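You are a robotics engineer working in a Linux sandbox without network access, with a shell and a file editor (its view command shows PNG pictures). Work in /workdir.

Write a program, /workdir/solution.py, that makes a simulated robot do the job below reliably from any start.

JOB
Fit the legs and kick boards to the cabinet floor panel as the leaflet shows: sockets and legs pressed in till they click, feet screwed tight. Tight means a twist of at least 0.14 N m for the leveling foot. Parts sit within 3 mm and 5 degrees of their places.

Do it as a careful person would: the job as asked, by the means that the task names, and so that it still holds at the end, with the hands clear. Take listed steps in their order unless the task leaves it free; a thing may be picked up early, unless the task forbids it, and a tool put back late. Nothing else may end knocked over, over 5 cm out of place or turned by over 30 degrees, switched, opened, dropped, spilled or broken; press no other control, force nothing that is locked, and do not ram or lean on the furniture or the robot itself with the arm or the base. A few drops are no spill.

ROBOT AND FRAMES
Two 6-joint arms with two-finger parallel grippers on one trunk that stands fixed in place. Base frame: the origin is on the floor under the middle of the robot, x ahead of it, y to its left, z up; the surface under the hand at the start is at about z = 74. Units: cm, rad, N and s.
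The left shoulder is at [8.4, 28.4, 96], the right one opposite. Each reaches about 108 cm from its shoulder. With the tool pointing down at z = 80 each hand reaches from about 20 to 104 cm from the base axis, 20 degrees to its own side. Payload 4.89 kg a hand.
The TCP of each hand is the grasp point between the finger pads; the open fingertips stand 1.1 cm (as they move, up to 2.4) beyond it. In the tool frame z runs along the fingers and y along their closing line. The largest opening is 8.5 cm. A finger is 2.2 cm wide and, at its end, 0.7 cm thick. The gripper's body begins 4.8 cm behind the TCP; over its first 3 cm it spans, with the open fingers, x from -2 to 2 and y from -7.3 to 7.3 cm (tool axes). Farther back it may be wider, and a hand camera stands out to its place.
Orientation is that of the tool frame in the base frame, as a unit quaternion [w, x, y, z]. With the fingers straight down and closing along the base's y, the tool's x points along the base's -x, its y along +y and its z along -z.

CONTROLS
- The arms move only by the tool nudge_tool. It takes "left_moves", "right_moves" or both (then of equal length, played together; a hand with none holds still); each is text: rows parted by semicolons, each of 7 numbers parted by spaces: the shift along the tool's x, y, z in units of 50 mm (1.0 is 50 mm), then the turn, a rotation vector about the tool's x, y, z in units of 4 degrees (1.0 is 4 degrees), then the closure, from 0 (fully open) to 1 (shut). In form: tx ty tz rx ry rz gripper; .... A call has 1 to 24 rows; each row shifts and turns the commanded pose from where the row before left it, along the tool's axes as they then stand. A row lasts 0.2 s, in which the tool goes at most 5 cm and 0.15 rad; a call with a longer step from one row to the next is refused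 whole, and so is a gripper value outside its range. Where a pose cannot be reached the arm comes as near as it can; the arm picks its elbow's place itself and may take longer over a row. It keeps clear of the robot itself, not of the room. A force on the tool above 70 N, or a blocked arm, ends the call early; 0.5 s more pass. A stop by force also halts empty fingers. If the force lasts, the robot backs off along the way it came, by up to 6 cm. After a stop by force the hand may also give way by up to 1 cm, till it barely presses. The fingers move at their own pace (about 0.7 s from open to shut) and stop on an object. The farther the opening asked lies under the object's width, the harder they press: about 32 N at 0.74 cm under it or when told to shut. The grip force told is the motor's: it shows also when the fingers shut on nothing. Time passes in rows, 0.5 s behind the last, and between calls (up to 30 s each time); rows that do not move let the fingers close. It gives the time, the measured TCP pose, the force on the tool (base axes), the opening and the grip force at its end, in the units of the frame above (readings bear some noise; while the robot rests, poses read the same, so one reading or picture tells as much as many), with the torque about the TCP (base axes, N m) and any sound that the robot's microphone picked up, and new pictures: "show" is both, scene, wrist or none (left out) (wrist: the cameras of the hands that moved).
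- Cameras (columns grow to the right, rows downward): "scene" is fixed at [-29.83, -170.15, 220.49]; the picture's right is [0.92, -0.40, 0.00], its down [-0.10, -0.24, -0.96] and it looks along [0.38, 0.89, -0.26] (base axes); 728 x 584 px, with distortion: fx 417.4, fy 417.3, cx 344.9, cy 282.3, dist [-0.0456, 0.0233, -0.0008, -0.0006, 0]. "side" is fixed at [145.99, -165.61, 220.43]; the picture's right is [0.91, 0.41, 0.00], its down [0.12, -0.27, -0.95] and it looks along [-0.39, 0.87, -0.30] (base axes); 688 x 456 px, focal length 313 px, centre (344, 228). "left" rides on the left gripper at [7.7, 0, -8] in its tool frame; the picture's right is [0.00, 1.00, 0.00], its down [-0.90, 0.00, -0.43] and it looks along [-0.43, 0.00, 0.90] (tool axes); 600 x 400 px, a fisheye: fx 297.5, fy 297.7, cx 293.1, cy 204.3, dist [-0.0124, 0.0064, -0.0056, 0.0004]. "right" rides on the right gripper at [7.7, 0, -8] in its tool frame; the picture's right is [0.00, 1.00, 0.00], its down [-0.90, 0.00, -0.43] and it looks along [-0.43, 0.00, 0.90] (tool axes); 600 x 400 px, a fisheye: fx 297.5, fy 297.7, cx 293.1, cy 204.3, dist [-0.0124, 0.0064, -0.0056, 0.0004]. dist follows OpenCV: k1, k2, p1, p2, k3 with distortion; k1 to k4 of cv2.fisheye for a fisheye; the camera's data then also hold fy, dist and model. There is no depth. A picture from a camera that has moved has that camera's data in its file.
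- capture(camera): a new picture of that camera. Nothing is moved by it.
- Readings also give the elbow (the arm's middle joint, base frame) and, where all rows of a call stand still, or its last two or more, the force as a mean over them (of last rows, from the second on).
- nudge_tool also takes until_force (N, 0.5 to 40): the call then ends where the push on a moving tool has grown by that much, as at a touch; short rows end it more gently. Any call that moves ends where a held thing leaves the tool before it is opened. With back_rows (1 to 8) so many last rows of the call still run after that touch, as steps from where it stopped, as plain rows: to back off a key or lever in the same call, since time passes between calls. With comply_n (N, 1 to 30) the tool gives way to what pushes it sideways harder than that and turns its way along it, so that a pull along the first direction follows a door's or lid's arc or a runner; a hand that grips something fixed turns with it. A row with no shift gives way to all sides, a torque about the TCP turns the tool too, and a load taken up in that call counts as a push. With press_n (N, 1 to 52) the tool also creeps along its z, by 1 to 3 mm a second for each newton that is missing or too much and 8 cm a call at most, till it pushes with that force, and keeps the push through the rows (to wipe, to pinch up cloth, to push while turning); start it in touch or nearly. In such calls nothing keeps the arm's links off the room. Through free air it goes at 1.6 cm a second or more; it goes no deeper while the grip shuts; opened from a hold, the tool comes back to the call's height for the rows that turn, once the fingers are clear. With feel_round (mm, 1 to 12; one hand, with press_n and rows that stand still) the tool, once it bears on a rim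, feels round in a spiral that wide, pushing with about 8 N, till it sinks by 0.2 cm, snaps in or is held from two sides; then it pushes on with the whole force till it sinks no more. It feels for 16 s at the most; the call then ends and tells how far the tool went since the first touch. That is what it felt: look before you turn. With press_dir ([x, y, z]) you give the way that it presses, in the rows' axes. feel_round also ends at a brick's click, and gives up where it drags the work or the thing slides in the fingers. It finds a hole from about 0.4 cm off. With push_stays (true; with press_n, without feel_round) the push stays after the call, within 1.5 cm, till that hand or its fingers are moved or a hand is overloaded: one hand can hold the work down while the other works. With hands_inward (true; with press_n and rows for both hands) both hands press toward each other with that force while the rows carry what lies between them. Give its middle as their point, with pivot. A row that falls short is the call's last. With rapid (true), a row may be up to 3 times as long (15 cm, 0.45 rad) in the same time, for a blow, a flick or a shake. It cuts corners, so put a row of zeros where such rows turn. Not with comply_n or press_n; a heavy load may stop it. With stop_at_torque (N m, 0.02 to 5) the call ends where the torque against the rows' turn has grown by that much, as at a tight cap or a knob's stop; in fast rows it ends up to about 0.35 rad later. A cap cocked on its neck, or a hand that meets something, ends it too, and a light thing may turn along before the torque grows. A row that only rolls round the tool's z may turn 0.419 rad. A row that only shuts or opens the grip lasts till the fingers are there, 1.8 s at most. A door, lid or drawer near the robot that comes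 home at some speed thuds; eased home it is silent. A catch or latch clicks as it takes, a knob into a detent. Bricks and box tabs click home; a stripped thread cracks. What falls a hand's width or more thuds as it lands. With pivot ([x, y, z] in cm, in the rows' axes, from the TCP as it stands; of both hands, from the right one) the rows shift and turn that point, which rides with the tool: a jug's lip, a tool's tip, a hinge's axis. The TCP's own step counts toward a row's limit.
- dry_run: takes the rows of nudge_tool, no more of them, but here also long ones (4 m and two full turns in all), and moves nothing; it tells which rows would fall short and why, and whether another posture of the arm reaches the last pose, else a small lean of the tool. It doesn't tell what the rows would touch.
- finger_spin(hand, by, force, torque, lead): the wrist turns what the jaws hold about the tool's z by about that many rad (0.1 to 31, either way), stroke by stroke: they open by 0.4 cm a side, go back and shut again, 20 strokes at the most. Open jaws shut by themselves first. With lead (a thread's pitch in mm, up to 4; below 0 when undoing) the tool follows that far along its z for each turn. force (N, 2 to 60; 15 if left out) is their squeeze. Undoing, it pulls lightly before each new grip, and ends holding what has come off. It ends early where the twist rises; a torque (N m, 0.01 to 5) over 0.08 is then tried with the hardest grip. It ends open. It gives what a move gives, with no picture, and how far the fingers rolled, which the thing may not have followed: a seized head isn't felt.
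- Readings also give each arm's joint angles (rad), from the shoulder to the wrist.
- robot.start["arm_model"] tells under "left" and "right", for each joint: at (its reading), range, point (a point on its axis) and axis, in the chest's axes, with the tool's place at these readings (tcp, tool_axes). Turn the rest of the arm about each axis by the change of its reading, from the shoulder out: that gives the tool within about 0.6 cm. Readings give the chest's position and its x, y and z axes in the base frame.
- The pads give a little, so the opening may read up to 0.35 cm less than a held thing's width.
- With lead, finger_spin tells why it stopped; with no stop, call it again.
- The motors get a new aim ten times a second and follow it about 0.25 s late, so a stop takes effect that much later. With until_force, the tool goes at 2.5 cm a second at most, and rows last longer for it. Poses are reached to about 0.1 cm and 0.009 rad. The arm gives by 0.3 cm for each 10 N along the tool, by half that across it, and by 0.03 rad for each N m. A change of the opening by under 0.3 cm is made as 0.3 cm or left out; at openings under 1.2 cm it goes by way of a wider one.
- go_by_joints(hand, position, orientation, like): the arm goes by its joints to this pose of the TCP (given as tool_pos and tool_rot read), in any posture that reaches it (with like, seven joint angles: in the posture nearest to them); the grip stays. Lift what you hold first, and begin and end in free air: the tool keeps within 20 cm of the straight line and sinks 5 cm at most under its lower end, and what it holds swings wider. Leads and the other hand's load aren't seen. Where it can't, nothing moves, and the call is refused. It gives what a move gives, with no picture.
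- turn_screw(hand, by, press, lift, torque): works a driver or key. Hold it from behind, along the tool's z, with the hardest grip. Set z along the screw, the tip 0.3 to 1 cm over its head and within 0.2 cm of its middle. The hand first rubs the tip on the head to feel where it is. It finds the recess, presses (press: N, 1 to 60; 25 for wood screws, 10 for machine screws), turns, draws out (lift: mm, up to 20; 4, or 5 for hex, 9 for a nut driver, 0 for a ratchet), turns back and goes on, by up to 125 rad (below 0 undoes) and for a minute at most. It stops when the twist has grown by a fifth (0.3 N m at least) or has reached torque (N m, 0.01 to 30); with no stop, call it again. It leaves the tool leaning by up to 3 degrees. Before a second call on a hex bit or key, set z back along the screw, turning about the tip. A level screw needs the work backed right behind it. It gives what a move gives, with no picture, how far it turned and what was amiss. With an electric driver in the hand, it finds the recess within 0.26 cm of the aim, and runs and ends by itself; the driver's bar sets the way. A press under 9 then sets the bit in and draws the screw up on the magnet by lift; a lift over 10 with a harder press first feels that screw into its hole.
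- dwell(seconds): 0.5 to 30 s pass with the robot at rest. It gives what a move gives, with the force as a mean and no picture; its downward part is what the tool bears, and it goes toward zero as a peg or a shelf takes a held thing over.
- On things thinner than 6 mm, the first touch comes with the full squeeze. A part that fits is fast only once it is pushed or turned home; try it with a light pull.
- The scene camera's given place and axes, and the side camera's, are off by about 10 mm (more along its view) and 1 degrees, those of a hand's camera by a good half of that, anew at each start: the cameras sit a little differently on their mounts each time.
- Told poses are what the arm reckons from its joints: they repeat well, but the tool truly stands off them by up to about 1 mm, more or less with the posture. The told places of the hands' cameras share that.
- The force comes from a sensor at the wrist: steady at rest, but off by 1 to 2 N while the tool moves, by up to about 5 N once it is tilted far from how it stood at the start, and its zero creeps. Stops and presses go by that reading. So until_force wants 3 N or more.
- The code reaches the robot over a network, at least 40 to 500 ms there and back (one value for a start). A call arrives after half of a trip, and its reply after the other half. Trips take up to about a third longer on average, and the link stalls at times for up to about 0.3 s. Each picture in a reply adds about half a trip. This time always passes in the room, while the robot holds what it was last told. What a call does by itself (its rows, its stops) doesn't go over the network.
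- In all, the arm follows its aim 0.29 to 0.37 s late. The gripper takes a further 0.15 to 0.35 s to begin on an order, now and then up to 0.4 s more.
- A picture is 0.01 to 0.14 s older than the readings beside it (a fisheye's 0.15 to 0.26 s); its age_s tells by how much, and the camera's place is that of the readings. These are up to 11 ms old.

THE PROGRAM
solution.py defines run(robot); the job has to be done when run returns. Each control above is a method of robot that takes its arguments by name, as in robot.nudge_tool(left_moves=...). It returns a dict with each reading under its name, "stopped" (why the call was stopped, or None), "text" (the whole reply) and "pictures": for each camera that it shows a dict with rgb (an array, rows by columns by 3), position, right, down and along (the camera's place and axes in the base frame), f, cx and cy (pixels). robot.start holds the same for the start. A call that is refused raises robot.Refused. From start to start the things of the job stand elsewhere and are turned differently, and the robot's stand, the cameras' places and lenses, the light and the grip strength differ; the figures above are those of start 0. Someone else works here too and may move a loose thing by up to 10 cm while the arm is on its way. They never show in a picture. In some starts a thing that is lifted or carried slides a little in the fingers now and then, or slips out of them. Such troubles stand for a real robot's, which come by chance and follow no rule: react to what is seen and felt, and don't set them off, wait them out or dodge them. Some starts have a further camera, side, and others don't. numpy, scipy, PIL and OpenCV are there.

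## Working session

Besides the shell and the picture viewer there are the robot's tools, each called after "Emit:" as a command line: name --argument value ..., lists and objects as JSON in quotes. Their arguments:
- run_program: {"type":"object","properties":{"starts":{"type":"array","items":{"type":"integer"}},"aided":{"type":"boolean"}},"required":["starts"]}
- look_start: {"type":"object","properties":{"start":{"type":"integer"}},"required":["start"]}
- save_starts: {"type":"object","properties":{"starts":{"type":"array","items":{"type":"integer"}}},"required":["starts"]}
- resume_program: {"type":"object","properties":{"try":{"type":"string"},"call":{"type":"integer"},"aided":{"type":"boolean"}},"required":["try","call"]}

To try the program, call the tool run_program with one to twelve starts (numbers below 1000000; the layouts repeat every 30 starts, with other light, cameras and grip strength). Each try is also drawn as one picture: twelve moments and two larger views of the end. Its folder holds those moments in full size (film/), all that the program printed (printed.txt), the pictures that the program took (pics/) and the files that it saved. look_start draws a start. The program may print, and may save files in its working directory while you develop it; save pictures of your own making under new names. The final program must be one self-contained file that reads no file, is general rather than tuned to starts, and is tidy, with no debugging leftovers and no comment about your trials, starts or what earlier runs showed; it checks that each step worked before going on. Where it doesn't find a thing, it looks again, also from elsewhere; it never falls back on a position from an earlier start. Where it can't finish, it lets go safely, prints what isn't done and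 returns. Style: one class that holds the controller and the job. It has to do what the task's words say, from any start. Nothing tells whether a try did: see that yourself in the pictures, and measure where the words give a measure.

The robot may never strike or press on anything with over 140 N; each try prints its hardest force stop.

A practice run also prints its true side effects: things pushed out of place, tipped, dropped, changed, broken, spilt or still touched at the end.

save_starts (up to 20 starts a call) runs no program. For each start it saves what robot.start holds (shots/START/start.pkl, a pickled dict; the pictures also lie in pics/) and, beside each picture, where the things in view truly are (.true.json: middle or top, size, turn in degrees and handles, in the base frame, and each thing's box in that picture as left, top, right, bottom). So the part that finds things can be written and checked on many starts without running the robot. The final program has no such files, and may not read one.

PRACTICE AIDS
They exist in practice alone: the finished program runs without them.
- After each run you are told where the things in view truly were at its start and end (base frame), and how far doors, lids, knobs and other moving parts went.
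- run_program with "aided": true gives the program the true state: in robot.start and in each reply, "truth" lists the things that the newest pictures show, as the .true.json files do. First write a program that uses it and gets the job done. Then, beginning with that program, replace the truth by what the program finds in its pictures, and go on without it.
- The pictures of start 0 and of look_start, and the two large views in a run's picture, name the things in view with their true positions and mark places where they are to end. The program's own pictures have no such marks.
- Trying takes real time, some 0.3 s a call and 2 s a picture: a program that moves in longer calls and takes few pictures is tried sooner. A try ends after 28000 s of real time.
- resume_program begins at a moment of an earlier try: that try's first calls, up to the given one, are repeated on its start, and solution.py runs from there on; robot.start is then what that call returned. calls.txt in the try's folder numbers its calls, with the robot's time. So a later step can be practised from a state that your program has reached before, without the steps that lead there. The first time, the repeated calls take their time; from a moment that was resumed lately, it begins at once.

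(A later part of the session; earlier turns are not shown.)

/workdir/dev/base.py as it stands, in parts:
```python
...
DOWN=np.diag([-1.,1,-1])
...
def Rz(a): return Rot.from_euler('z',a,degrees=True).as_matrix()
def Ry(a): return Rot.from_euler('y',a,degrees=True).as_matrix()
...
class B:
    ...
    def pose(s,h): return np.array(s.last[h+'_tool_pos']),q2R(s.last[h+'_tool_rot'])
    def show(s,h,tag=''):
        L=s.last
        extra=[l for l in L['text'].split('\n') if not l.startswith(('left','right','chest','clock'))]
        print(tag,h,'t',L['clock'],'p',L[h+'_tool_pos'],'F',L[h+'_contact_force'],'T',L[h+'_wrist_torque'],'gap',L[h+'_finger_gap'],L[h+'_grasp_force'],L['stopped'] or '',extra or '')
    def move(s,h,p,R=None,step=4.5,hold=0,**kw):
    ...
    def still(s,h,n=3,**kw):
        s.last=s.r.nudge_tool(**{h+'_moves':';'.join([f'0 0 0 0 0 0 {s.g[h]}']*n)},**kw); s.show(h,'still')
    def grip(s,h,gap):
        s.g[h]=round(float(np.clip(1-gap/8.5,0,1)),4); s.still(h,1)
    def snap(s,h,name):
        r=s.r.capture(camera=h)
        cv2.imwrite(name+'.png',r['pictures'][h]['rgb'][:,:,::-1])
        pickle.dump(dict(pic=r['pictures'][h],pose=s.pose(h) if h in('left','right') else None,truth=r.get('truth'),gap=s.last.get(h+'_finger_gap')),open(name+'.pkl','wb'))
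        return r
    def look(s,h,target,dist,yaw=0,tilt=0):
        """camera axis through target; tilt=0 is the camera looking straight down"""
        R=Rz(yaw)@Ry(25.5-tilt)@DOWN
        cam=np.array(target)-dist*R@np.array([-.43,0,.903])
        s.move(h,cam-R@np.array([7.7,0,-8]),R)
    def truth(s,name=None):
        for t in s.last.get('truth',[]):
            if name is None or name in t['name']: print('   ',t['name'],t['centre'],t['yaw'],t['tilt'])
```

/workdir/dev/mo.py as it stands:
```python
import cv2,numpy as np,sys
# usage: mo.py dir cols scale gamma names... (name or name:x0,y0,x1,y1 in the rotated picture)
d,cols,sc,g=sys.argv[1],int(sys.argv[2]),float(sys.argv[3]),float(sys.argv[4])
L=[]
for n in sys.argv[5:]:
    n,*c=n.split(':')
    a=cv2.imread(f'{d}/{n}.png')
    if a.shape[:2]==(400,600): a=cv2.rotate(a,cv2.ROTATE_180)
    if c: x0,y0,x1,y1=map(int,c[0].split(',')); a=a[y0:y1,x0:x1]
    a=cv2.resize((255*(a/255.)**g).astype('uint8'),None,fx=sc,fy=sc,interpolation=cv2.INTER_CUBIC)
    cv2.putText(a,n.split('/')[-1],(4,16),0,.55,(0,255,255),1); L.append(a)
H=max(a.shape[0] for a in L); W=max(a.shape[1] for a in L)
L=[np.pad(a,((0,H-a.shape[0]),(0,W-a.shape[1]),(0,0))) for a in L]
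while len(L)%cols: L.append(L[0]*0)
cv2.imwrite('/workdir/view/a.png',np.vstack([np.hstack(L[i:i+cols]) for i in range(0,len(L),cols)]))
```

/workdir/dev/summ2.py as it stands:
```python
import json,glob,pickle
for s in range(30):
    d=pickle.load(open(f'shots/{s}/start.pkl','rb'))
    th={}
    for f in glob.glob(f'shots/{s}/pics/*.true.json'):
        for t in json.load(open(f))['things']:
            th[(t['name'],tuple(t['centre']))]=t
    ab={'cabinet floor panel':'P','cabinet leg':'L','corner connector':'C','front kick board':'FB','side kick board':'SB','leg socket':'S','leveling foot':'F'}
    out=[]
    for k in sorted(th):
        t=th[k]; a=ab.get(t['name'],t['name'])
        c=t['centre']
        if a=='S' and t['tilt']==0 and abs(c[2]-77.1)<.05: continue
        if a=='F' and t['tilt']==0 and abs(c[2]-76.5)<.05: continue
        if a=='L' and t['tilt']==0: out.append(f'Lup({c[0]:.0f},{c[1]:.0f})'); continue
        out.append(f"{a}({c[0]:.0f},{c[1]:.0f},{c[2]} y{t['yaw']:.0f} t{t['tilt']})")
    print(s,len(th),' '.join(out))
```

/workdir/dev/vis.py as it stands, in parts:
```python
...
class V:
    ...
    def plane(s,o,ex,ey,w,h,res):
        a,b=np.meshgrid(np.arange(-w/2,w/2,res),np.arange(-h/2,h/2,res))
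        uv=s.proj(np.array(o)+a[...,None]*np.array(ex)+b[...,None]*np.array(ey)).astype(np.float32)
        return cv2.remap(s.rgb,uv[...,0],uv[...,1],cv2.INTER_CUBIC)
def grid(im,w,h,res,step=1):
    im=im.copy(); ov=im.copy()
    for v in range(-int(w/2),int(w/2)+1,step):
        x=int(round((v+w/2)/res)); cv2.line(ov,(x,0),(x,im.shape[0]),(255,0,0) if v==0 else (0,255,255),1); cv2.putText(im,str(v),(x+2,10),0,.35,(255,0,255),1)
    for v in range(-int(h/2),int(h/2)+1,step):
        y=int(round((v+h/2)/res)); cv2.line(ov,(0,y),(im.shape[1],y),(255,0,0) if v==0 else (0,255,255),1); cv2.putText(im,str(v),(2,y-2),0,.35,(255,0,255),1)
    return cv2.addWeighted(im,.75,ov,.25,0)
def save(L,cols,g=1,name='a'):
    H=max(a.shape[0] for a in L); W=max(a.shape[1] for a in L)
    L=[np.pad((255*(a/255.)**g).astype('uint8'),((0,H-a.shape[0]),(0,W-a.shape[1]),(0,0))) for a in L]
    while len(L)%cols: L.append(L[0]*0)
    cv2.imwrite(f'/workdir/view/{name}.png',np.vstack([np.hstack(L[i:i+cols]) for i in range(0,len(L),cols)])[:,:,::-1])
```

```bash
cd /workdir; head -6 runs/005_start0/printed.txt | cut -c1-150; python3 dev/mo.py runs/005_start0 3 1.0 0.6 s1 s2 s3 g1 g3 g4
```

```text
move err 0.04 0.26 left t 1.7 p [70.02, 23.02, 95.03] F [0.2, 0.6, -0.8] T [-0.1, 0.04, 0.02] gap 8.51 0.1  
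still left t 3.1 p [70.01, 23.02, 95.01] F [0.1, 0.8, -0.7] T [-0.11, 0.02, 0.01] gap 8.51 0.0  
move err 0.02 0.00 left t 4.2 p [70.01, 23.02, 95.01] F [0.2, 0.9, -0.7] T [-0.14, 0.03, 0.02] gap 8.51 0.0  
move err 0.02 0.00 left t 5.3 p [70.01, 23.02, 95.01] F [0.2, 0.9, -0.6] T [-0.13, 0.03, 0.02] gap 8.51 0.1  
move err 0.02 0.00 left t 6.4 p [70.01, 23.02, 95.01] F [0.1, 1.0, -0.8] T [-0.14, 0.02, 0.02] gap 8.51 0.0  
move err 9.99 8.48 left t 8.7 p [78.25, 3.99, 96.43] F [-0.1, -0.3, 0.5] T [0.04, -0.02, 0.0] gap 8.51 0.1  
```

View /workdir/view/a.png

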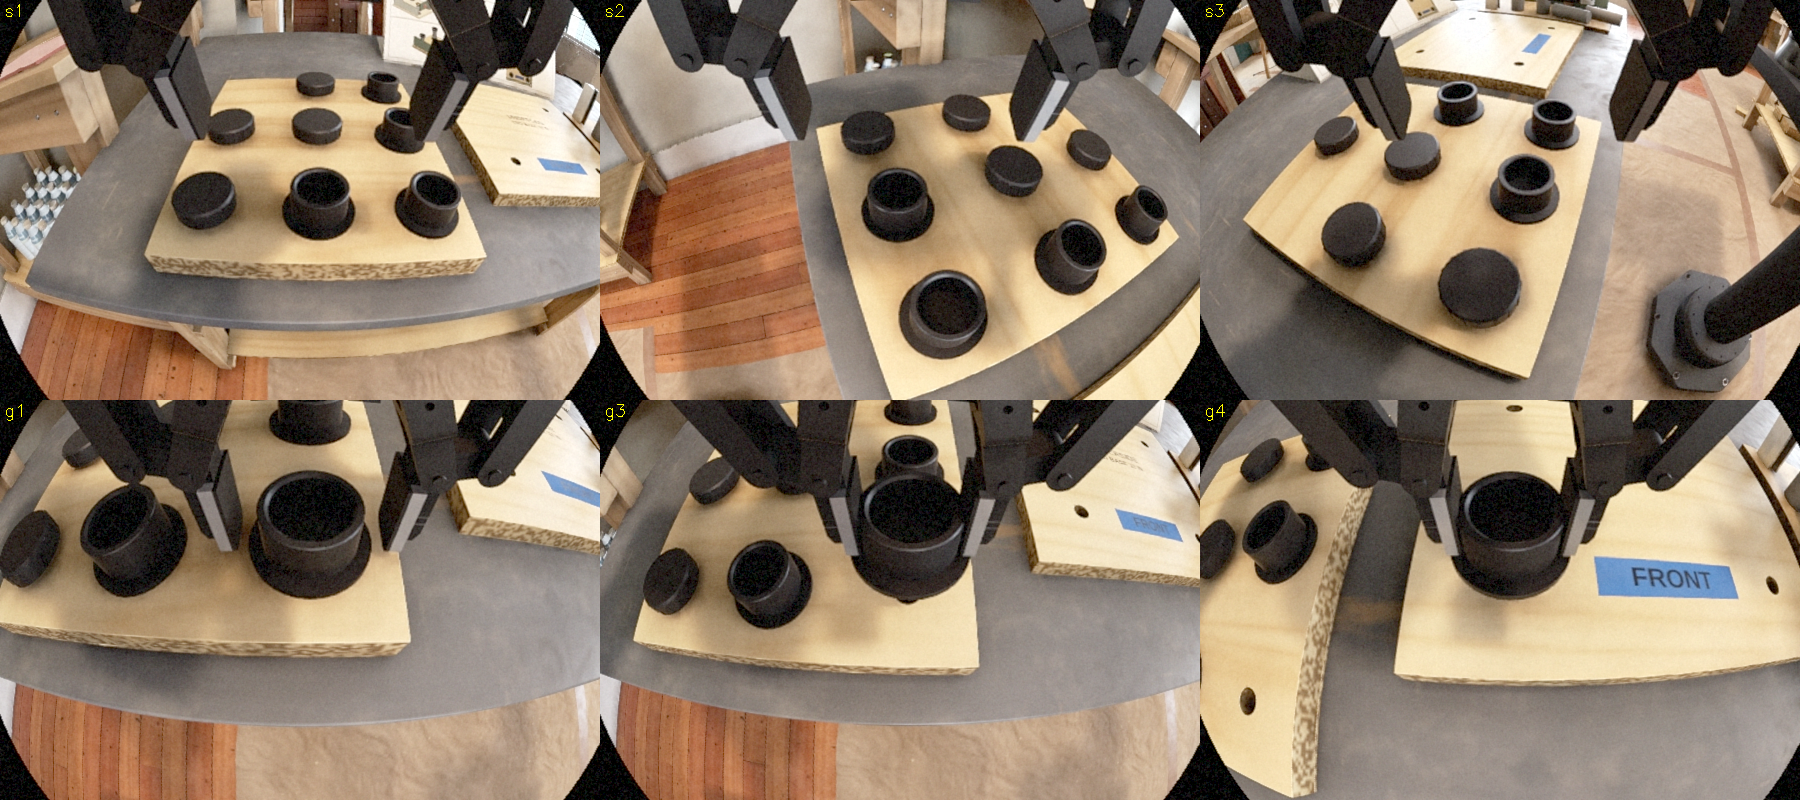

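View /workdir/runs/005_start0/film.png

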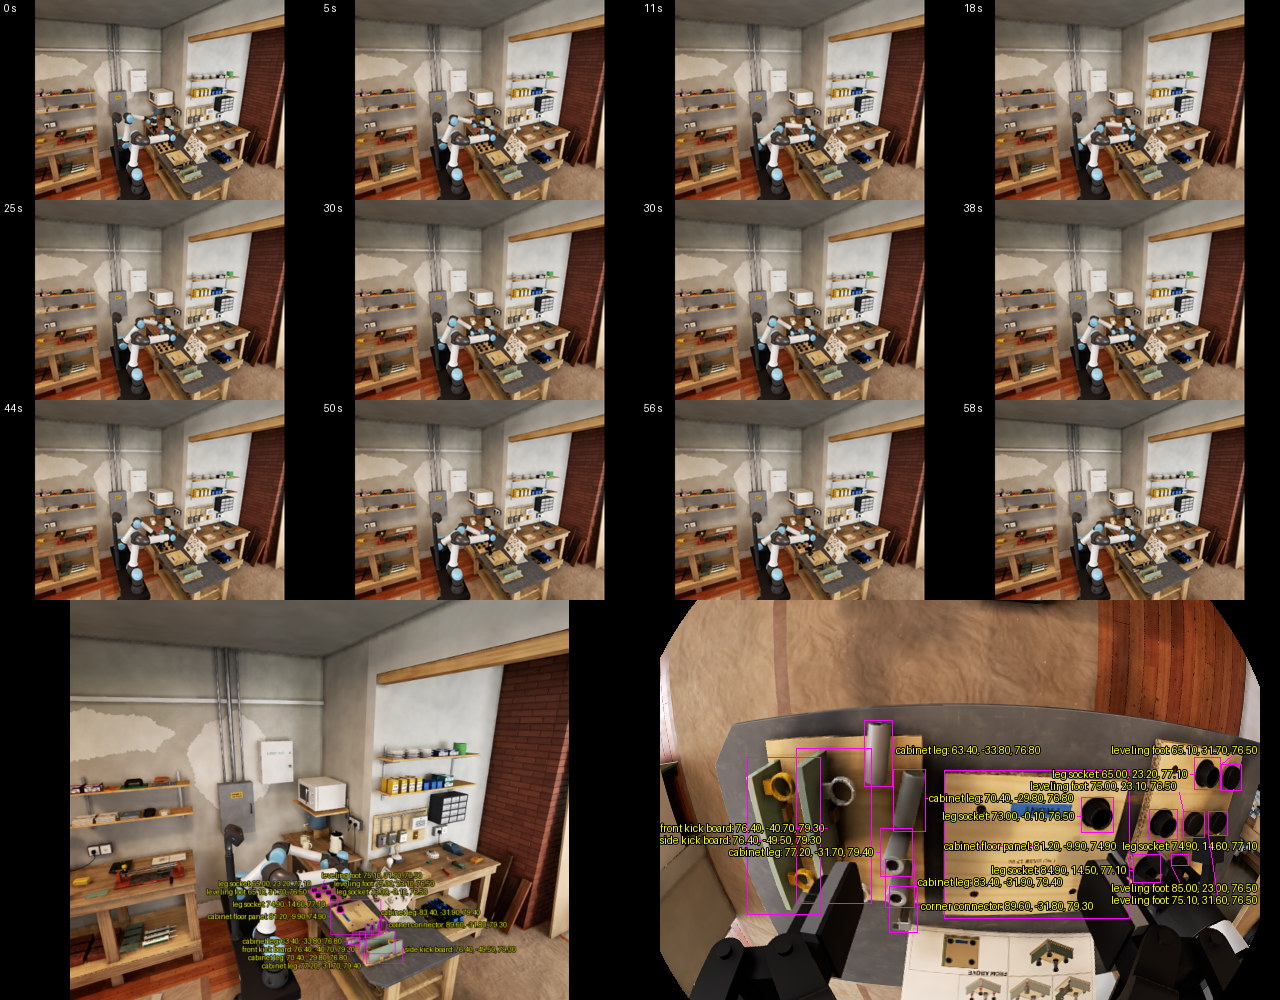

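```bash
cd /workdir
cat > dev/kin.py <<'E'
import numpy as np
def ik(side,p,R):
    """joint angles (6) or None; side=+1 left, -1 right"""
    m=np.array([1,side,1.]); p=np.asarray(p)*m-[6,42,96]; z=R[:,2]*m; x=R[:,0]*m
    W=p-24.2*z; rho=np.hypot(W[0],W[1]); pan=np.arctan2(W[1],W[0])+np.arcsin(13.4/rho)
    er=np.array([np.cos(pan),np.sin(pan),0]); n=np.array([-er[1],er[0],0])
    a=np.cross(z,n); s5=np.linalg.norm(a); a/=s5
    w=W-10*a; r,h=w@er,w[2]; c=(r*r+h*h-42.5**2-39.2**2)/(2*42.5*39.2)
    if c>1: return None
    q3=np.arccos(c); q1=np.arctan2(r,h)-np.arctan2(39.2*np.sin(q3),42.5+39.2*c)
    q4=q1+q3+np.pi/2-np.arctan2(a@er,a[2]); q5=np.arctan2(s5,-z@n); q6=np.arctan2(x@np.cross(z,a),-x@a)
    return np.array([-pan,q1,q3,q4,q5,q6])
if __name__=='__main__':
    from base import *
    print(ik(1,[63.29,38.33,98.94],DOWN),[-0.173, 0.22, 1.724, 1.944, 1.571, -0.173])
    print(ik(-1,[60.11,-22.45,108.64],DOWN),[0.112, 0.166, 1.534, 1.702, 1.571, 0.11])
    print(ik(-1,[92,-10,100],Ry(-20)@DOWN),[0.23, 0.939, 0.677, 1.96, 1.649, 0.218])
E
cd dev; python3 kin.py; cd ..
cat > solution.py <<'E'
import sys; sys.path.insert(0,'/workdir/dev')
from base import *
H=dict(nl=[72.93,-.11],nr=[72.45,-19.11],fl=[89.95,-.55],fr=[89.47,-19.56])
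def run(robot):
    b=B(robot); L='left'; R='right'; b.verbose=False
    b.g[L]=0
    b.move(L,[70,15,100],DOWN)
    b.move(L,[70,15,100],Rz(0)@DOWN,hold=2)
    b.look(R,[68,15,110],32,90,80); b.snap(R,'h0'); b.show(L)
    b.move(L,[70,15,100],Rz(90)@DOWN,hold=2); b.snap(R,'h1')
    b.grip(L,0); b.snap(R,'h2'); b.grip(L,4.2);b.snap(R,'h3'); b.grip(L,8.5)
    b.move(R,[70,-30,100],DOWN)
    b.move(L,[70,30,100],DOWN)
    b.verbose=True
    b.move(R,[77.2,-31.7,92],DOWN); b.grip(R,5.5)
    b.move(R,[77.2,-31.7,82.5],DOWN,hold=1); b.grip(R,0); b.snap(R,'g0')
    b.move(R,[77.2,-31.7,92],DOWN); b.move(R,[73.15,-.1,92],DOWN);  b.move(R,[73.15,-.1,87.5],DOWN,hold=1);b.snap(R,'g1')
    b.move(R,[73.15,-.1,80],DOWN,step=.5,until_force=4); b.truth('cabinet leg')
    b.still(R,3,press_n=35,feel_round=5); b.snap(R,'g2'); b.truth('cabinet leg')
    b.grip(R,5.5); b.move(R,[73,-.1,95],DOWN); b.move(R,[70,-30,100],DOWN)
    b.move(L,[75,23.1,90],DOWN); b.grip(L,6.5); b.move(L,[75,23.1,79.0],DOWN,hold=1); b.grip(L,0); b.snap(L,'f0')
    b.move(L,[75,23.1,92],DOWN); b.move(L,[73.1,-.1,92],DOWN,hold=1); b.snap(L,'f1'); b.snap(R,'f2')
    b.move(L,[73.1,-.1,85],DOWN,step=.5,until_force=4); b.truth('foot')
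    b.still(L,3,press_n=10,feel_round=4); b.snap(L,'f3'); b.truth('foot')
    for i in range(3):
        b.last=robot.finger_spin(hand=L,by=6.28,force=20,torque=.2,lead=2); b.show(L,'spin'); b.truth('foot')
    print('real',time.time()-b.t0)
E
```

```text
[-0.17161997  0.22137874  1.72345635  1.94483509  1.57079633 -0.17161997] [-0.173, 0.22, 1.724, 1.944, 1.571, -0.173]
[0.11163993 0.16736683 1.53303027 1.7003971  1.57079633 0.11163993] [0.112, 0.166, 1.534, 1.702, 1.571, 0.11]
[0.2304604  0.94250624 0.66858973 1.95163844 1.64900224 0.21700733] [0.23, 0.939, 0.677, 1.96, 1.649, 0.218]
```

Emit:
resume_program --try "005_start0" --call 39 --aided true

```text
start 0: the program ran to its end; ended at 236 s after 43 calls; force stops 0; side effects: none; picture: runs/006_start0/film.png
truly, at the start (base frame, cm): cabinet floor panel middle [81.2, -9.9, 74.9], turned -92.0 degrees; front kick board middle [76.4, -40.7, 79.3], turned -2.0 degrees; side kick board middle [76.4, -49.5, 79.3], turned -2.0 degrees; corner connector middle [89.6, -31.8, 79.3], turned 87.0 degrees; leg socket middle [64.9, 14.7, 77.1], turned -91.0 degrees; cabinet leg middle [63.4, -33.8, 76.8], turned -147.0 degrees; leveling foot middle [75.0, 23.1, 76.5], turned -91.0 degrees; leg socket middle [74.9, 14.6, 77.1], turned -91.0 degrees; cabinet leg middle [70.4, -29.8, 76.8], turned -167.0 degrees; leveling foot middle [85.0, 23.0, 76.5], turned -91.0 degrees; leg socket middle [84.9, 14.5, 77.1], turned -91.0 degrees; cabinet leg middle [77.2, -31.7, 79.4], turned -92.0 degrees; leveling foot middle [65.1, 31.7, 76.5], turned -91.0 degrees; leg socket middle [65.0, 23.2, 77.1], turned -91.0 degrees; cabinet leg middle [83.4, -31.9, 79.4], turned -92.0 degrees; leveling foot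 middle [75.1, 31.6, 76.5], turned -91.0 degrees
truly, at the end (base frame, cm): cabinet floor panel middle [81.0, -9.9, 74.9], turned -93.0 degrees; front kick board middle [76.4, -40.7, 79.3], turned -2.0 degrees; side kick board middle [76.4, -49.5, 79.3], turned -2.0 degrees; corner connector middle [89.6, -31.8, 79.3], turned 87.0 degrees; leg socket middle [73.0, 0.1, 76.5], turned -92.0 degrees; cabinet leg middle [63.3, -34.1, 76.8], turned -99.0 degrees; leveling foot middle [73.0, 0.1, 84.8], turned -84.0 degrees; leg socket middle [74.9, 14.6, 77.1], turned -91.0 degrees; cabinet leg middle [70.3, -30.1, 76.8], turned -106.0 degrees; leveling foot middle [85.0, 23.0, 76.5], turned -91.0 degrees; leg socket middle [84.9, 14.5, 77.1], turned -91.0 degrees; cabinet leg middle [73.0, 0.1, 80.5], turned -94.0 degrees; leveling foot middle [65.1, 31.7, 76.5], turned -91.0 degrees; leg socket middle [65.0, 23.2, 77.1], turned -91.0 degrees; cabinet leg middle [83.4, -31.9, 79.4], turned -92.0 degrees; leveling foot middle [75.1, 31.6, 76.5], turned -91.0 degrees
 0.02] gap 6.53 0.1  
move err 0.05 0.20 left t 110.1 p [75.03, 23.06, 79.02] F [-0.7, 0.6, 0.2] T [-0.08, -0.1, 0.0] gap 6.53 0.1  
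still left t 112.5 p [75.04, 23.06, 79.0] F [-0.3, 0.3, -0.1] T [-0.03, -0.05, 0.01] gap 4.79 31.3  
move err 0.03 0.38 left t 114.3 p [74.99, 23.08, 91.98] F [0.2, -0.1, -0.5] T [0.01, 0.02, -0.02] gap 4.79 31.7  
move err 0.07 0.26 left t 116.6 p [73.13, -0.07, 91.95] F [0.1, 0.6, -0.7] T [-0.07, 0.03, 0.0] gap 4.79 31.7  
move err 3.53 0.41 left t 119.9 p [73.14, -0.08, 88.53] F [0.1, -0.1, 0.9] T [0.05, 0.0, 0.0] gap 4.79 31.9 stopped in row 9 (left hand): the force on the tool changed by as much as was asked; the commanded pose now lies on the row's line, as far along as the tool got ["stopped in row 9 (left hand): the force on the tool changed by as much as was asked; the commanded pose now lies on the row's line, as far along as the tool got"]
    leveling foot [73.1, 0.0, 86.0] -91.0 0
    leveling foot [85.0, 23.0, 76.5] -91.0 0
    leveling foot [65.1, 31.7, 76.5] -91.0 0
    leveling foot [75.1, 31.6, 76.5] -91.0 0
still left t 137.3 p [73.09, -0.06, 88.48] F [-2.6, -3.3, 6.3] T [0.01, 0.11, 0.06] gap 4.79 31.3  ['the left tool went since the first touch: [-0.05, 0.02, -0.05]']
    leveling foot [73.0, 0.0, 86.0] -92.0 0
    leveling foot [85.0, 23.0, 76.5] -91.0 0
    leveling foot [65.1, 31.7, 76.5] -91.0 0
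    leveling foot [75.1, 31.6, 76.5] -91.0 0
spin left t 169.6 p [73.03, -0.05, 88.11] F [0.3, 0.2, 0.1] T [-0.03, 0.03, 0.01] gap 7.03 0.1  ['fingers rolled: 6.283', 'strokes: 4']
    leveling foot [73.1, 0.0, 85.6] -90.0 0
    leveling foot [85.0, 23.0, 76.5] -91.0 0
    leveling foot [65.1, 31.7, 76.5] -91.0 0
    leveling foot [75.1, 31.6, 76.5] -91.0 0
spin left t 203.9 p [73.05, -0.03, 87.76] F [-0.1, 0.8, 0.1] T [-0.12, 0.01, 0.01] gap 7.03 0.1  ['fingers rolled: 6.283', 'strokes: 4']
    leveling foot [73.1, 0.0, 85.2] -90.0 0
    leveling foot [85.0, 23.0, 76.5] -91.0 0
    leveling foot [65.1, 31.7, 76.5] -91.0 0
    leveling foot [75.1, 31.6, 76.5] -91.0 0
spin left t 236.0 p [73.0, 0.03, 87.44] F [0.1, 0.4, 0.0] T [-0.05, 0.01, 0.0] gap 7.03 0.1 the twist at the wrist rose to the torque asked for ['fingers rolled: 5.079', 'strokes: 4', 'stopped: the twist at the wrist rose to the torque asked for']
    leveling foot [73.0, 0.1, 84.8] -84.0 0
    leveling foot [85.0, 23.0, 76.5] -91.0 0
    leveling foot [65.1, 31.7, 76.5] -91.0 0
    leveling foot [75.1, 31.6, 76.5] -91.0 0
real 100.35277223587036
```

```bash
cd /workdir; head -36 runs/006_start0/printed.txt | cut -c1-230 | grep -v "move err 0"; python3 dev/mo.py runs/006_start0 3 1.0 0.6 h0 h1 h2 g1 g2 f1
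```

```text
 left t 64.5 p [69.99, 14.99, 99.99] F [0.0, -0.1, -1.2] T [0.01, 0.0, 0.0] gap 8.48 0.0  
still left t 70.7 p [70.01, 15.04, 100.0] F [0.2, 0.2, -0.5] T [-0.02, 0.03, 0.02] gap 0.0 25.3  
still left t 72.9 p [70.01, 15.04, 100.0] F [0.0, 0.0, -0.5] T [0.0, 0.01, 0.01] gap 4.22 0.1  
still left t 75.1 p [70.01, 15.04, 100.0] F [0.1, 0.1, -0.4] T [-0.02, 0.02, 0.02] gap 8.51 0.1  
still right t 85.0 p [77.15, -31.75, 91.95] F [0.0, -0.1, 0.3] T [0.0, -0.01, 0.01] gap 5.51 0.0  
still right t 88.3 p [77.28, -31.66, 82.56] F [0.7, 0.5, 0.5] T [-0.04, 0.09, 0.02] gap 3.2 32.1  
move err 5.61 0.23 right t 96.4 p [73.21, -0.12, 85.61] F [-0.6, 0.5, 0.1] T [0.03, 0.22, 0.0] gap 3.2 32.2 stopped in row 7 (right hand): the force on the tool changed by as much as was asked; the commanded pose now lies on the r
    cabinet leg [63.3, -34.1, 76.8] -99.0 90
    cabinet leg [70.3, -30.1, 76.8] -106.0 90
    cabinet leg [73.2, -0.2, 82.5] -92.0 0
    cabinet leg [83.4, -31.9, 79.4] -92.0 0
still right t 99.8 p [73.07, -0.08, 83.39] F [-1.9, 0.3, -0.7] T [0.07, 0.04, 0.04] gap 3.2 32.0 stopped in row 3 (right hand): it sank and bears again, or is held from two sides; the commanded pose is now the measured one ['the r
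    cabinet leg [63.3, -34.1, 76.8] -99.0 90
    cabinet leg [70.3, -30.1, 76.8] -106.0 90
    cabinet leg [73.0, -0.1, 80.5] -92.0 0
    cabinet leg [83.4, -31.9, 79.4] -92.0 0
still right t 101.6 p [73.13, -0.08, 83.5] F [0.9, -0.3, 0.0] T [0.05, 0.12, 0.01] gap 5.48 0.0  
still left t 108.4 p [75.0, 23.08, 90.02] F [-0.5, 0.4, -0.1] T [-0.07, -0.05, 0.02] gap 6.53 0.1  
still left t 112.5 p [75.04, 23.06, 79.0] F [-0.3, 0.3, -0.1] T [-0.03, -0.05, 0.01] gap 4.79 31.3  
move err 3.53 0.41 left t 119.9 p [73.14, -0.08, 88.53] F [0.1, -0.1, 0.9] T [0.05, 0.0, 0.0] gap 4.79 31.9 stopped in row 9 (left hand): the force on the tool changed by as much as was asked; the commanded pose now lies on the ro
    leveling foot [73.1, 0.0, 86.0] -91.0 0
    leveling foot [85.0, 23.0, 76.5] -91.0 0
    leveling foot [65.1, 31.7, 76.5] -91.0 0
    leveling foot [75.1, 31.6, 76.5] -91.0 0
still left t 137.3 p [73.09, -0.06, 88.48] F [-2.6, -3.3, 6.3] T [0.01, 0.11, 0.06] gap 4.79 31.3  ['the left tool went since the first touch: [-0.05, 0.02, -0.05]']
```

View /workdir/view/a.png

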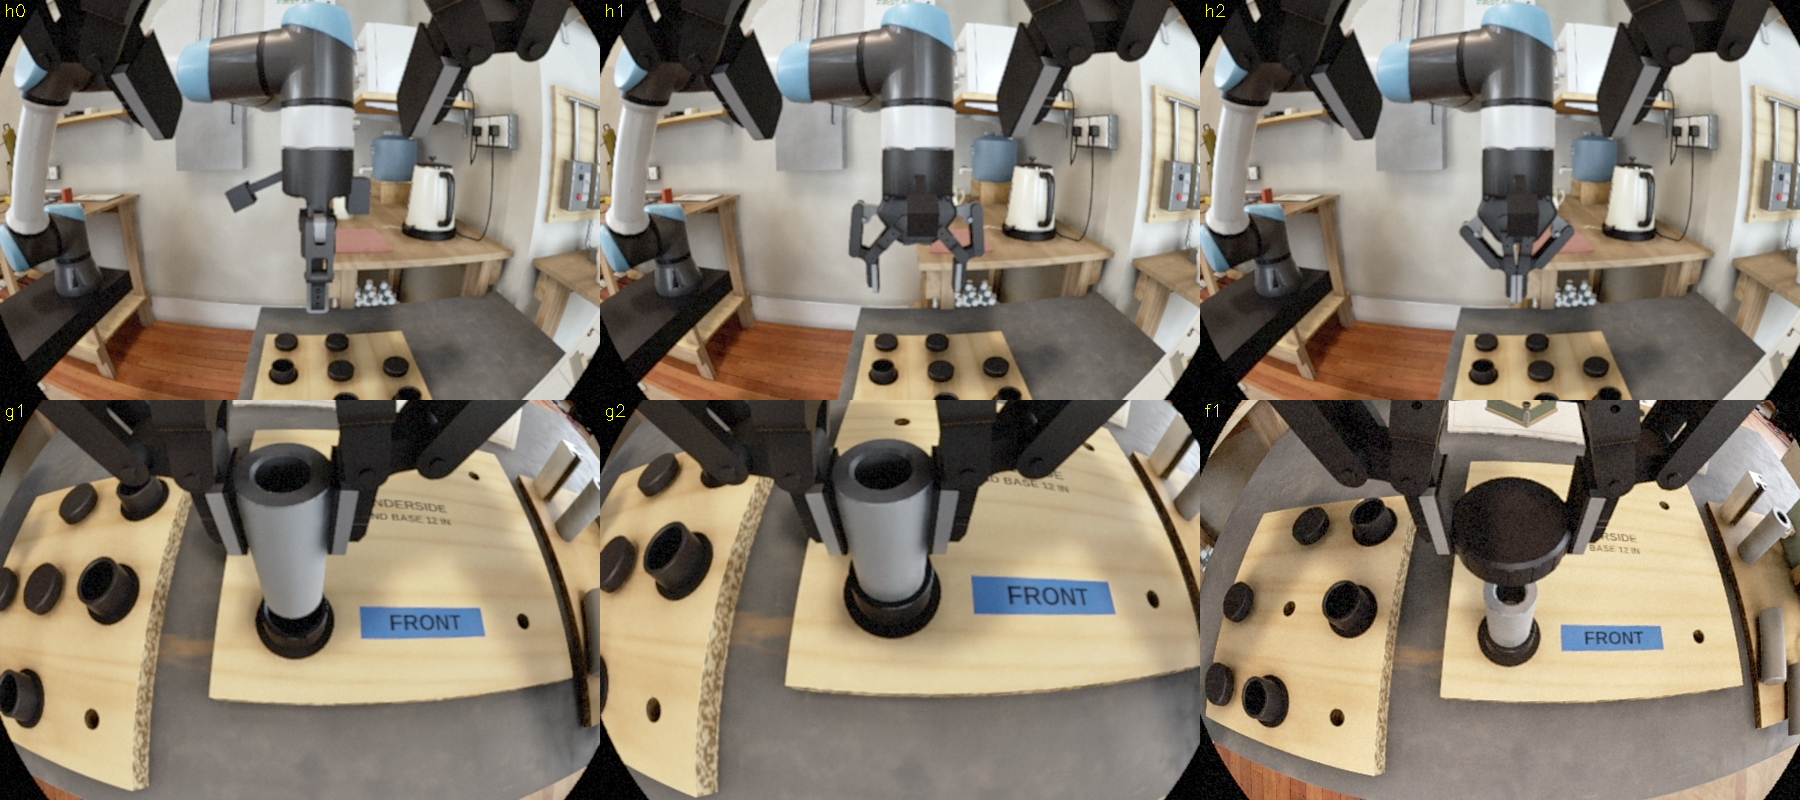

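```bash
cd /workdir; grep -o "heard: [a-z ,]*" runs/006_start0/printed.txt; tail -4 runs/006_start0/calls.txt
cat > dev/m3.py <<'E'
import sys; sys.path.insert(0,'dev')
from vis import *
d='runs/006_start0/'; cal=np.load('dev/cal0_right.npy')
L=[grid(V(d+n,cal).plane([70,15,108],[1,0,0],[0,0,-1],24,24,.04),24,24,.04) for n in ['h0','h1','h3','h2']]
save(L,2,.6)
E
python3 dev/m3.py
cat >> dev/base.py <<'E'
def path(b,h,poses,**kw):
    p0,R0=b.cmd if getattr(b,'cmd',None) else b.pose(h); rows=[]
    for p,R in poses:
        rows.append(' '.join(f'{v:.5f}' for v in [*(R0.T@(p-p0)/5),*(np.degrees(Rot.from_matrix(R0.T@R).as_rotvec())/4),b.g[h]])); p0,R0=p,R
    b.last=b.r.nudge_tool(**{h+'_moves':';'.join(rows)},**kw); b.cmd=None if b.last['stopped'] else (p0,R0)
E
cat > solution.py <<'E'
import sys; sys.path.insert(0,'/workdir/dev')
from base import *
def run(robot):
    b=B(robot); L='left'; R='right'; b.verbose=False
    b.g[L]=.17
    c=np.array([73.0,.05,87.0]); 
    b.move(L,c+[0,0,6],DOWN); T=lambda a:Rz(a)@Ry(-35)@DOWN
    c=np.array([73.0,.05,85.8])-1.2*T(0)[:,2]
    P=lambda a,dz=0:(np.array([73.0,.05,85.8+dz])-1.2*T(a)[:,2],T(a))
    b.move(L,P(-70,6)[0],T(-70),hold=2); b.move(L,*P(-70),hold=2);b.still(L,3); b.grip(L,0); b.still(L,3)
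    path(b,L,[P(a) for a in np.linspace(-70,-10,12)]); b.show(L,'undo'); b.truth('foot'); b.still(L,3)
    for a in np.arange(-10,-100,-6):
        path(b,L,[P(a-2),P(a-4),P(a-6)]+[P(a-6)]*3); b.show(L,f'{a-6}')
        print([(t['name'][-5:],t['centre'],t['yaw']) for t in b.last['truth'] if abs(t['centre'][2]-85)<2 or 'panel' in t['name']])
    b.grip(L,7); b.still(L,3)
    print('real',time.time()-b.t0)
E
```

```text
heard: snap
79 137.5 s capture
80 169.6 s finger_spin
81 203.9 s finger_spin
82 236.0 s finger_spin
```

Emit:
resume_program --try "006_start0" --call 82 --aided true

```text
start 0: the program ran to its end; ended at 290 s after 25 calls; force stops 0; side effects: none; picture: runs/007_start0/film.png
truly, at the start (base frame, cm): cabinet floor panel middle [81.2, -9.9, 74.9], turned -92.0 degrees; front kick board middle [76.4, -40.7, 79.3], turned -2.0 degrees; side kick board middle [76.4, -49.5, 79.3], turned -2.0 degrees; corner connector middle [89.6, -31.8, 79.3], turned 87.0 degrees; leg socket middle [64.9, 14.7, 77.1], turned -91.0 degrees; cabinet leg middle [63.4, -33.8, 76.8], turned -147.0 degrees; leveling foot middle [75.0, 23.1, 76.5], turned -91.0 degrees; leg socket middle [74.9, 14.6, 77.1], turned -91.0 degrees; cabinet leg middle [70.4, -29.8, 76.8], turned -167.0 degrees; leveling foot middle [85.0, 23.0, 76.5], turned -91.0 degrees; leg socket middle [84.9, 14.5, 77.1], turned -91.0 degrees; cabinet leg middle [77.2, -31.7, 79.4], turned -92.0 degrees; leveling foot middle [65.1, 31.7, 76.5], turned -91.0 degrees; leg socket middle [65.0, 23.2, 77.1], turned -91.0 degrees; cabinet leg middle [83.4, -31.9, 79.4], turned -92.0 degrees; leveling foot middle [75.1, 31.6, 76.5], turned -91.0 degrees
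truly, at the end (base frame, cm): cabinet floor panel middle [79.3, -11.0, 74.9], turned -102.0 degrees; front kick board middle [76.4, -40.7, 79.3], turned -2.0 degrees; side kick board middle [76.4, -49.5, 79.3], turned -2.0 degrees; corner connector middle [89.6, -31.8, 79.3], turned 87.0 degrees; leg socket middle [72.9, 0.0, 76.5], turned -101.0 degrees; cabinet leg middle [63.3, -34.1, 76.8], turned -99.0 degrees; leveling foot middle [72.9, 0.0, 84.8], turned -101.0 degrees; leg socket middle [74.9, 14.6, 77.1], turned -91.0 degrees; cabinet leg middle [70.3, -30.1, 76.8], turned -106.0 degrees; leveling foot middle [85.0, 23.0, 76.5], turned -91.0 degrees; leg socket middle [84.9, 14.5, 77.1], turned -91.0 degrees; cabinet leg middle [72.9, 0.0, 80.5], turned -102.0 degrees; leveling foot middle [65.1, 31.7, 76.5], turned -91.0 degrees; leg socket middle [65.0, 23.2, 77.1], turned -91.0 degrees; cabinet leg middle [83.4, -31.9, 79.4], turned -92.0 degrees; leveling foot middle [75.1, 31.6, 76.5], turned -91.0 degrees
3.0, 0.1, 84.9], -36.0)]
-28 left t 261.3 p [72.36, 0.37, 86.82] F [1.6, 3.7, 2.2] T [-0.14, -0.06, -0.05] gap 4.72 31.2  
[('panel', [81.0, -9.9, 74.9], -93.0), (' foot', [73.0, 0.1, 84.9], -41.0)]
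-34 left t 263.4 p [72.4, 0.44, 86.81] F [1.2, 3.2, 2.1] T [-0.02, -0.35, 0.01] gap 4.72 32.0  
[('panel', [81.0, -9.9, 74.9], -93.0), (' foot', [73.0, 0.1, 84.9], -48.0)]
-40 left t 265.5 p [72.44, 0.5, 86.83] F [1.6, 3.2, 1.7] T [0.02, -0.33, 0.01] gap 4.72 31.9  
[('panel', [81.0, -9.9, 74.9], -93.0), (' foot', [73.0, 0.1, 84.9], -53.0)]
-46 left t 267.8 p [72.49, 0.57, 86.82] F [2.4, 2.6, 1.8] T [0.01, -0.17, 0.0] gap 4.72 31.3  
[('panel', [81.0, -9.9, 74.9], -93.0), (' foot', [73.0, 0.1, 84.9], -60.0)]
-52 left t 269.9 p [72.55, 0.61, 86.82] F [-0.4, 2.6, 1.8] T [0.03, -0.44, 0.09] gap 4.72 31.4  
[('panel', [81.0, -9.9, 74.9], -93.0), (' foot', [73.0, 0.1, 84.8], -66.0)]
-58 left t 271.9 p [72.61, 0.63, 86.81] F [1.1, 2.7, 0.6] T [0.09, -0.5, 0.17] gap 4.72 31.5  
[('panel', [81.0, -9.9, 74.9], -93.0), (' foot', [73.0, 0.1, 84.8], -72.0)]
-64 left t 274.3 p [72.66, 0.65, 86.8] F [0.5, 2.7, -0.6] T [0.07, -0.5, 0.21] gap 4.72 31.6  
[('panel', [81.0, -9.9, 74.9], -93.0), (' foot', [73.0, 0.0, 84.8], -78.0)]
-70 left t 276.4 p [72.69, 0.68, 86.77] F [0.1, 2.5, -1.4] T [0.09, -0.56, 0.35] gap 4.72 31.6  
[('panel', [80.9, -9.9, 74.9], -93.0), (' foot', [73.0, 0.0, 84.8], -84.0)]
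-76 left t 278.5 p [72.71, 0.66, 86.76] F [0.6, 2.7, -0.4] T [0.15, -0.36, 0.22] gap 4.72 31.6  
[('panel', [80.9, -10.0, 74.9], -93.0), (' foot', [72.9, 0.0, 84.8], -89.0)]
-82 left t 280.6 p [72.81, 0.66, 86.77] F [1.0, 1.6, -0.5] T [-0.01, -0.12, 0.76] gap 4.72 31.5  
[('panel', [80.8, -10.1, 74.9], -94.0), (' foot', [72.9, 0.0, 84.8], -93.0)]
-88 left t 282.6 p [72.84, 0.7, 86.77] F [0.2, 1.8, -0.4] T [0.09, -0.16, 0.73] gap 4.72 32.0  
[('panel', [80.2, -10.4, 74.9], -97.0), (' foot', [72.9, 0.0, 84.8], -96.0)]
-94 left t 284.7 p [72.92, 0.65, 86.76] F [-0.6, -0.3, -0.3] T [0.04, -0.08, 0.76] gap 4.75 31.7  
[('panel', [79.5, -10.9, 74.9], -101.0), (' foot', [72.9, 0.0, 84.8], -100.0)]
-100 left t 286.9 p [73.01, 0.71, 86.74] F [1.3, -0.6, 0.5] T [0.17, -0.22, 0.99] gap 4.79 31.5  
[('panel', [79.3, -11.0, 74.9], -102.0), (' foot', [72.9, 0.0, 84.8], -101.0)]
still left t 288.6 p [72.88, 0.64, 86.77] F [-1.2, -1.0, -0.1] T [0.14, -0.17, 0.09] gap 7.03 0.1  
still left t 290.0 p [72.87, 0.64, 86.76] F [-1.5, -0.9, 0.1] T [0.13, -0.21, 0.11] gap 7.03 0.1  
real 30.28363275527954
```

View /workdir/view/a.png

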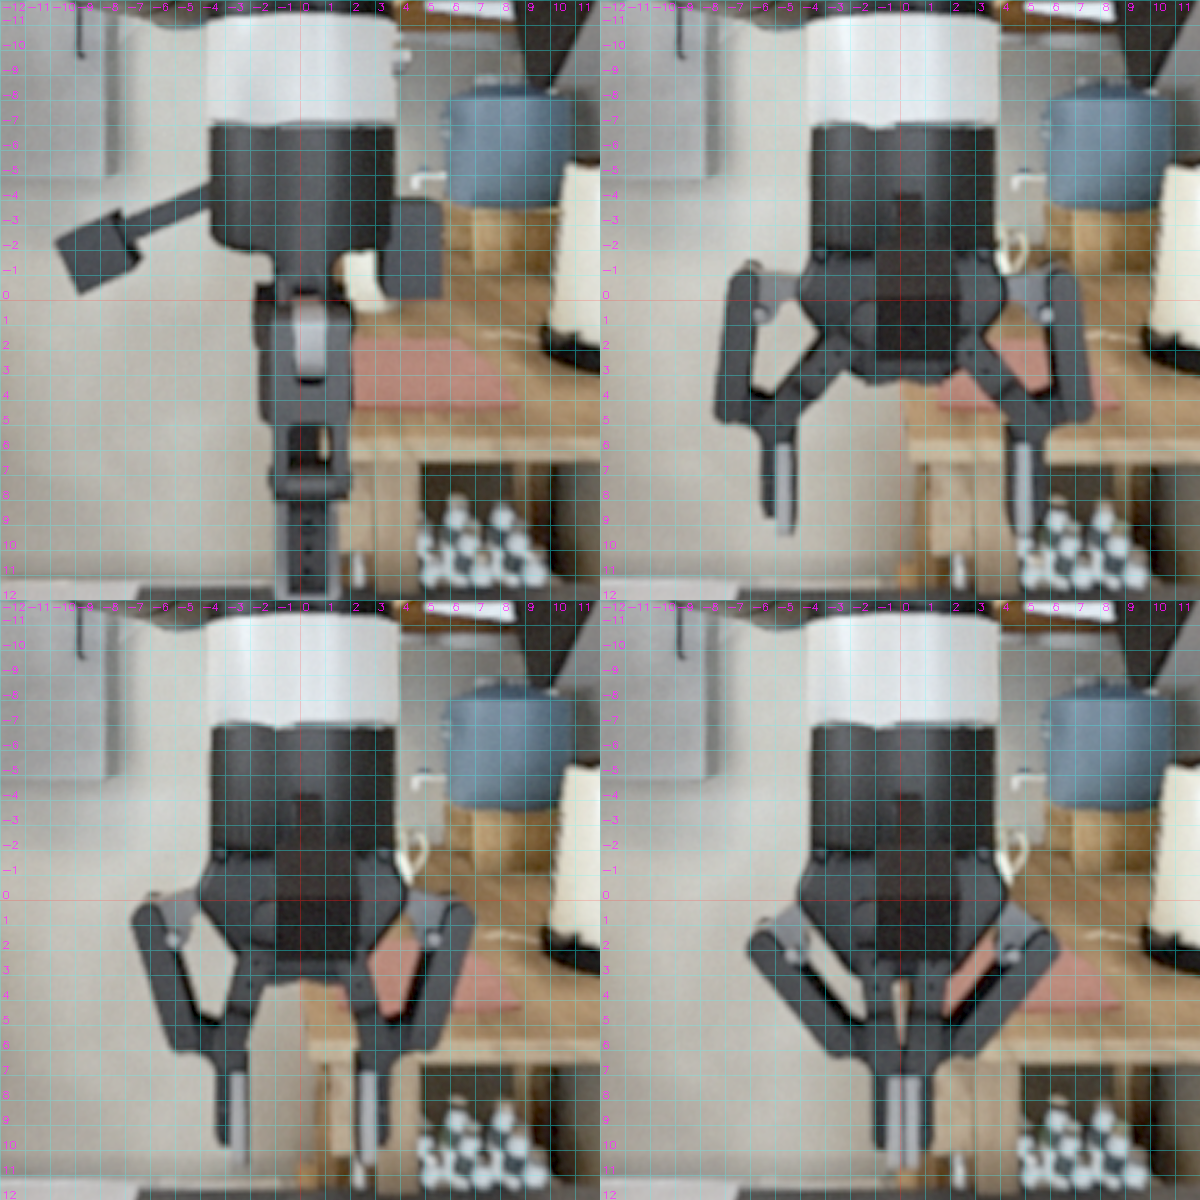

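```bash
cd /workdir; head -9 runs/007_start0/printed.txt | cut -c1-150; grep -c heard runs/007_start0/printed.txt
```

```text
still left t 246.3 p [72.77, 0.72, 86.78] F [-0.7, -0.2, -0.5] T [-0.01, -0.12, 0.06] gap 7.03 0.1  
still left t 248.7 p [72.75, 0.72, 86.8] F [-0.5, -0.2, -0.4] T [0.01, -0.1, 0.05] gap 4.72 32.2  
still left t 250.2 p [72.75, 0.72, 86.8] F [-0.6, -0.1, -0.6] T [-0.03, -0.12, 0.05] gap 4.72 31.8  
undo left t 253.5 p [72.3, 0.19, 86.87] F [2.4, 3.9, 1.5] T [-0.24, -0.01, -0.04] gap 4.72 31.6  
    leveling foot [73.0, 0.1, 84.9] -24.0 0
    leveling foot [85.0, 23.0, 76.5] -91.0 0
    leveling foot [65.1, 31.7, 76.5] -91.0 0
    leveling foot [75.1, 31.6, 76.5] -91.0 0
still left t 255.0 p [72.29, 0.18, 86.86] F [1.6, 1.7, 1.3] T [-0.23, 0.02, -0.13] gap 4.72 31.6  
0
```

```bash
cd /workdir
cat > solution.py <<'E'
import sys; sys.path.insert(0,'/workdir/dev')
from base import *
def run(robot):
    b=B(robot); L='left'; R='right'; b.verbose=False
    T=robot.start['truth']; get=lambda n:[t for t in T if n in t['name']]
    b.move(L,[50,45,105],DOWN)
    for i,(yaw,tilt) in enumerate([(0,0),(0,25),(60,25),(120,25),(-60,25),(-120,25)]):
        b.look(R,[79,-10,75.8],32,yaw,tilt); b.snap(R,f'p{i}')
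    for i,(yaw,tilt) in enumerate([(0,30),(0,50),(40,45),(-40,45),(80,40),(-80,40)]):
        b.look(R,[98,-32,75.5],21,yaw,tilt); b.snap(R,f'c{i}')
    pc=np.array(get('panel')[0]['centre'][:2]); H=[pc+d for d in ([-8.5,9.5],[-8.5,-9.5],[8.5,-9.5])]
    S=sorted([t['centre'] for t in get('socket')],key=lambda c:c[0]+c[1]*.9)[:3]
    b.move(R,[70,-10,100],DOWN)
    for s,h in zip(S,H):
        b.g[R]=.3; b.move(R,[*s[:2],90],DOWN,hold=2); b.move(R,[*s[:2],79.3],DOWN,hold=2); b.grip(R,0); b.move(R,[*s[:2],84],DOWN); b.move(R,[*h,84],DOWN,hold=2)
        b.move(R,[*h,80.3],DOWN,hold=2); b.move(R,[*h,77.5],DOWN,step=.3,until_force=25); b.show(R,'sock'); b.grip(R,6); b.move(R,[*h,90],DOWN)
    G=sorted([t['centre'] for t in get('cabinet leg')])[:3]
    for s,h in zip(G,H):
        b.g[R]=.35; b.move(R,[*s[:2],93],DOWN,hold=2); b.move(R,[*s[:2],82.5],DOWN,hold=2); b.grip(R,0); b.move(R,[*s[:2],94],DOWN); b.move(R,[*h,94],DOWN,hold=2)
        b.move(R,[*h,86.5],DOWN,hold=2); b.move(R,[*h,82.5],DOWN,step=.3,until_force=30); b.show(R,'leg'); b.grip(R,5.5); b.move(R,[*h,94],DOWN)
    b.truth('cabinet leg')
    for name,off,yaw,tgt in [('front',1.45,-90,(H[0]+H[1])/2+[-3.8,0]),('side',-1.55,0,(H[1]+H[2])/2+[0,-3.8])]:
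        t=get(name)[0]; Rb=Rz(t['yaw']); c=np.array(t['centre'])+Rb@[off,-2.6,0]
        b.g[R]=.6; b.move(R,[*c[:2],94],Rb@DOWN,hold=2); b.move(R,[*c[:2],83],Rb@DOWN,hold=2); b.grip(R,0); b.snap(R,name+'0')
        b.move(R,[*c[:2],95],Rb@DOWN,hold=2); b.truth(name); Rt=Rz(yaw)@DOWN
        b.move(R,[*tgt,95],Rt,hold=2); b.move(R,[*tgt,91],Rt,hold=2);b.snap(R,name+'1'); b.truth(name)
        b.move(R,[*tgt,83.2],Rt,step=.5,until_force=6); b.show(R,name); b.truth(name); b.snap(R,name+'2')
        if b.pose(R)[0][2]>85:
            b.still(R,3,press_n=12,feel_round=4); b.truth(name); b.move(R,b.pose(R)[0]*[1,1,0]+[0,0,83.2],Rt,step=.5,until_force=8); b.show(R,name)
        b.still(R,2,press_n=25)
        b.grip(R,3.5); b.move(R,[*tgt,95],Rt); b.truth(name); b.truth('panel')
    for i,(yaw,tilt) in enumerate([(0,0),(0,25),(60,25),(120,25),(-60,25),(-120,25)]):
        b.look(R,[*(H[1]-2),84],20,yaw,tilt); b.snap(R,f'a{i}')
    print('real',time.time()-b.t0)
E
```

```text
(no output)
```

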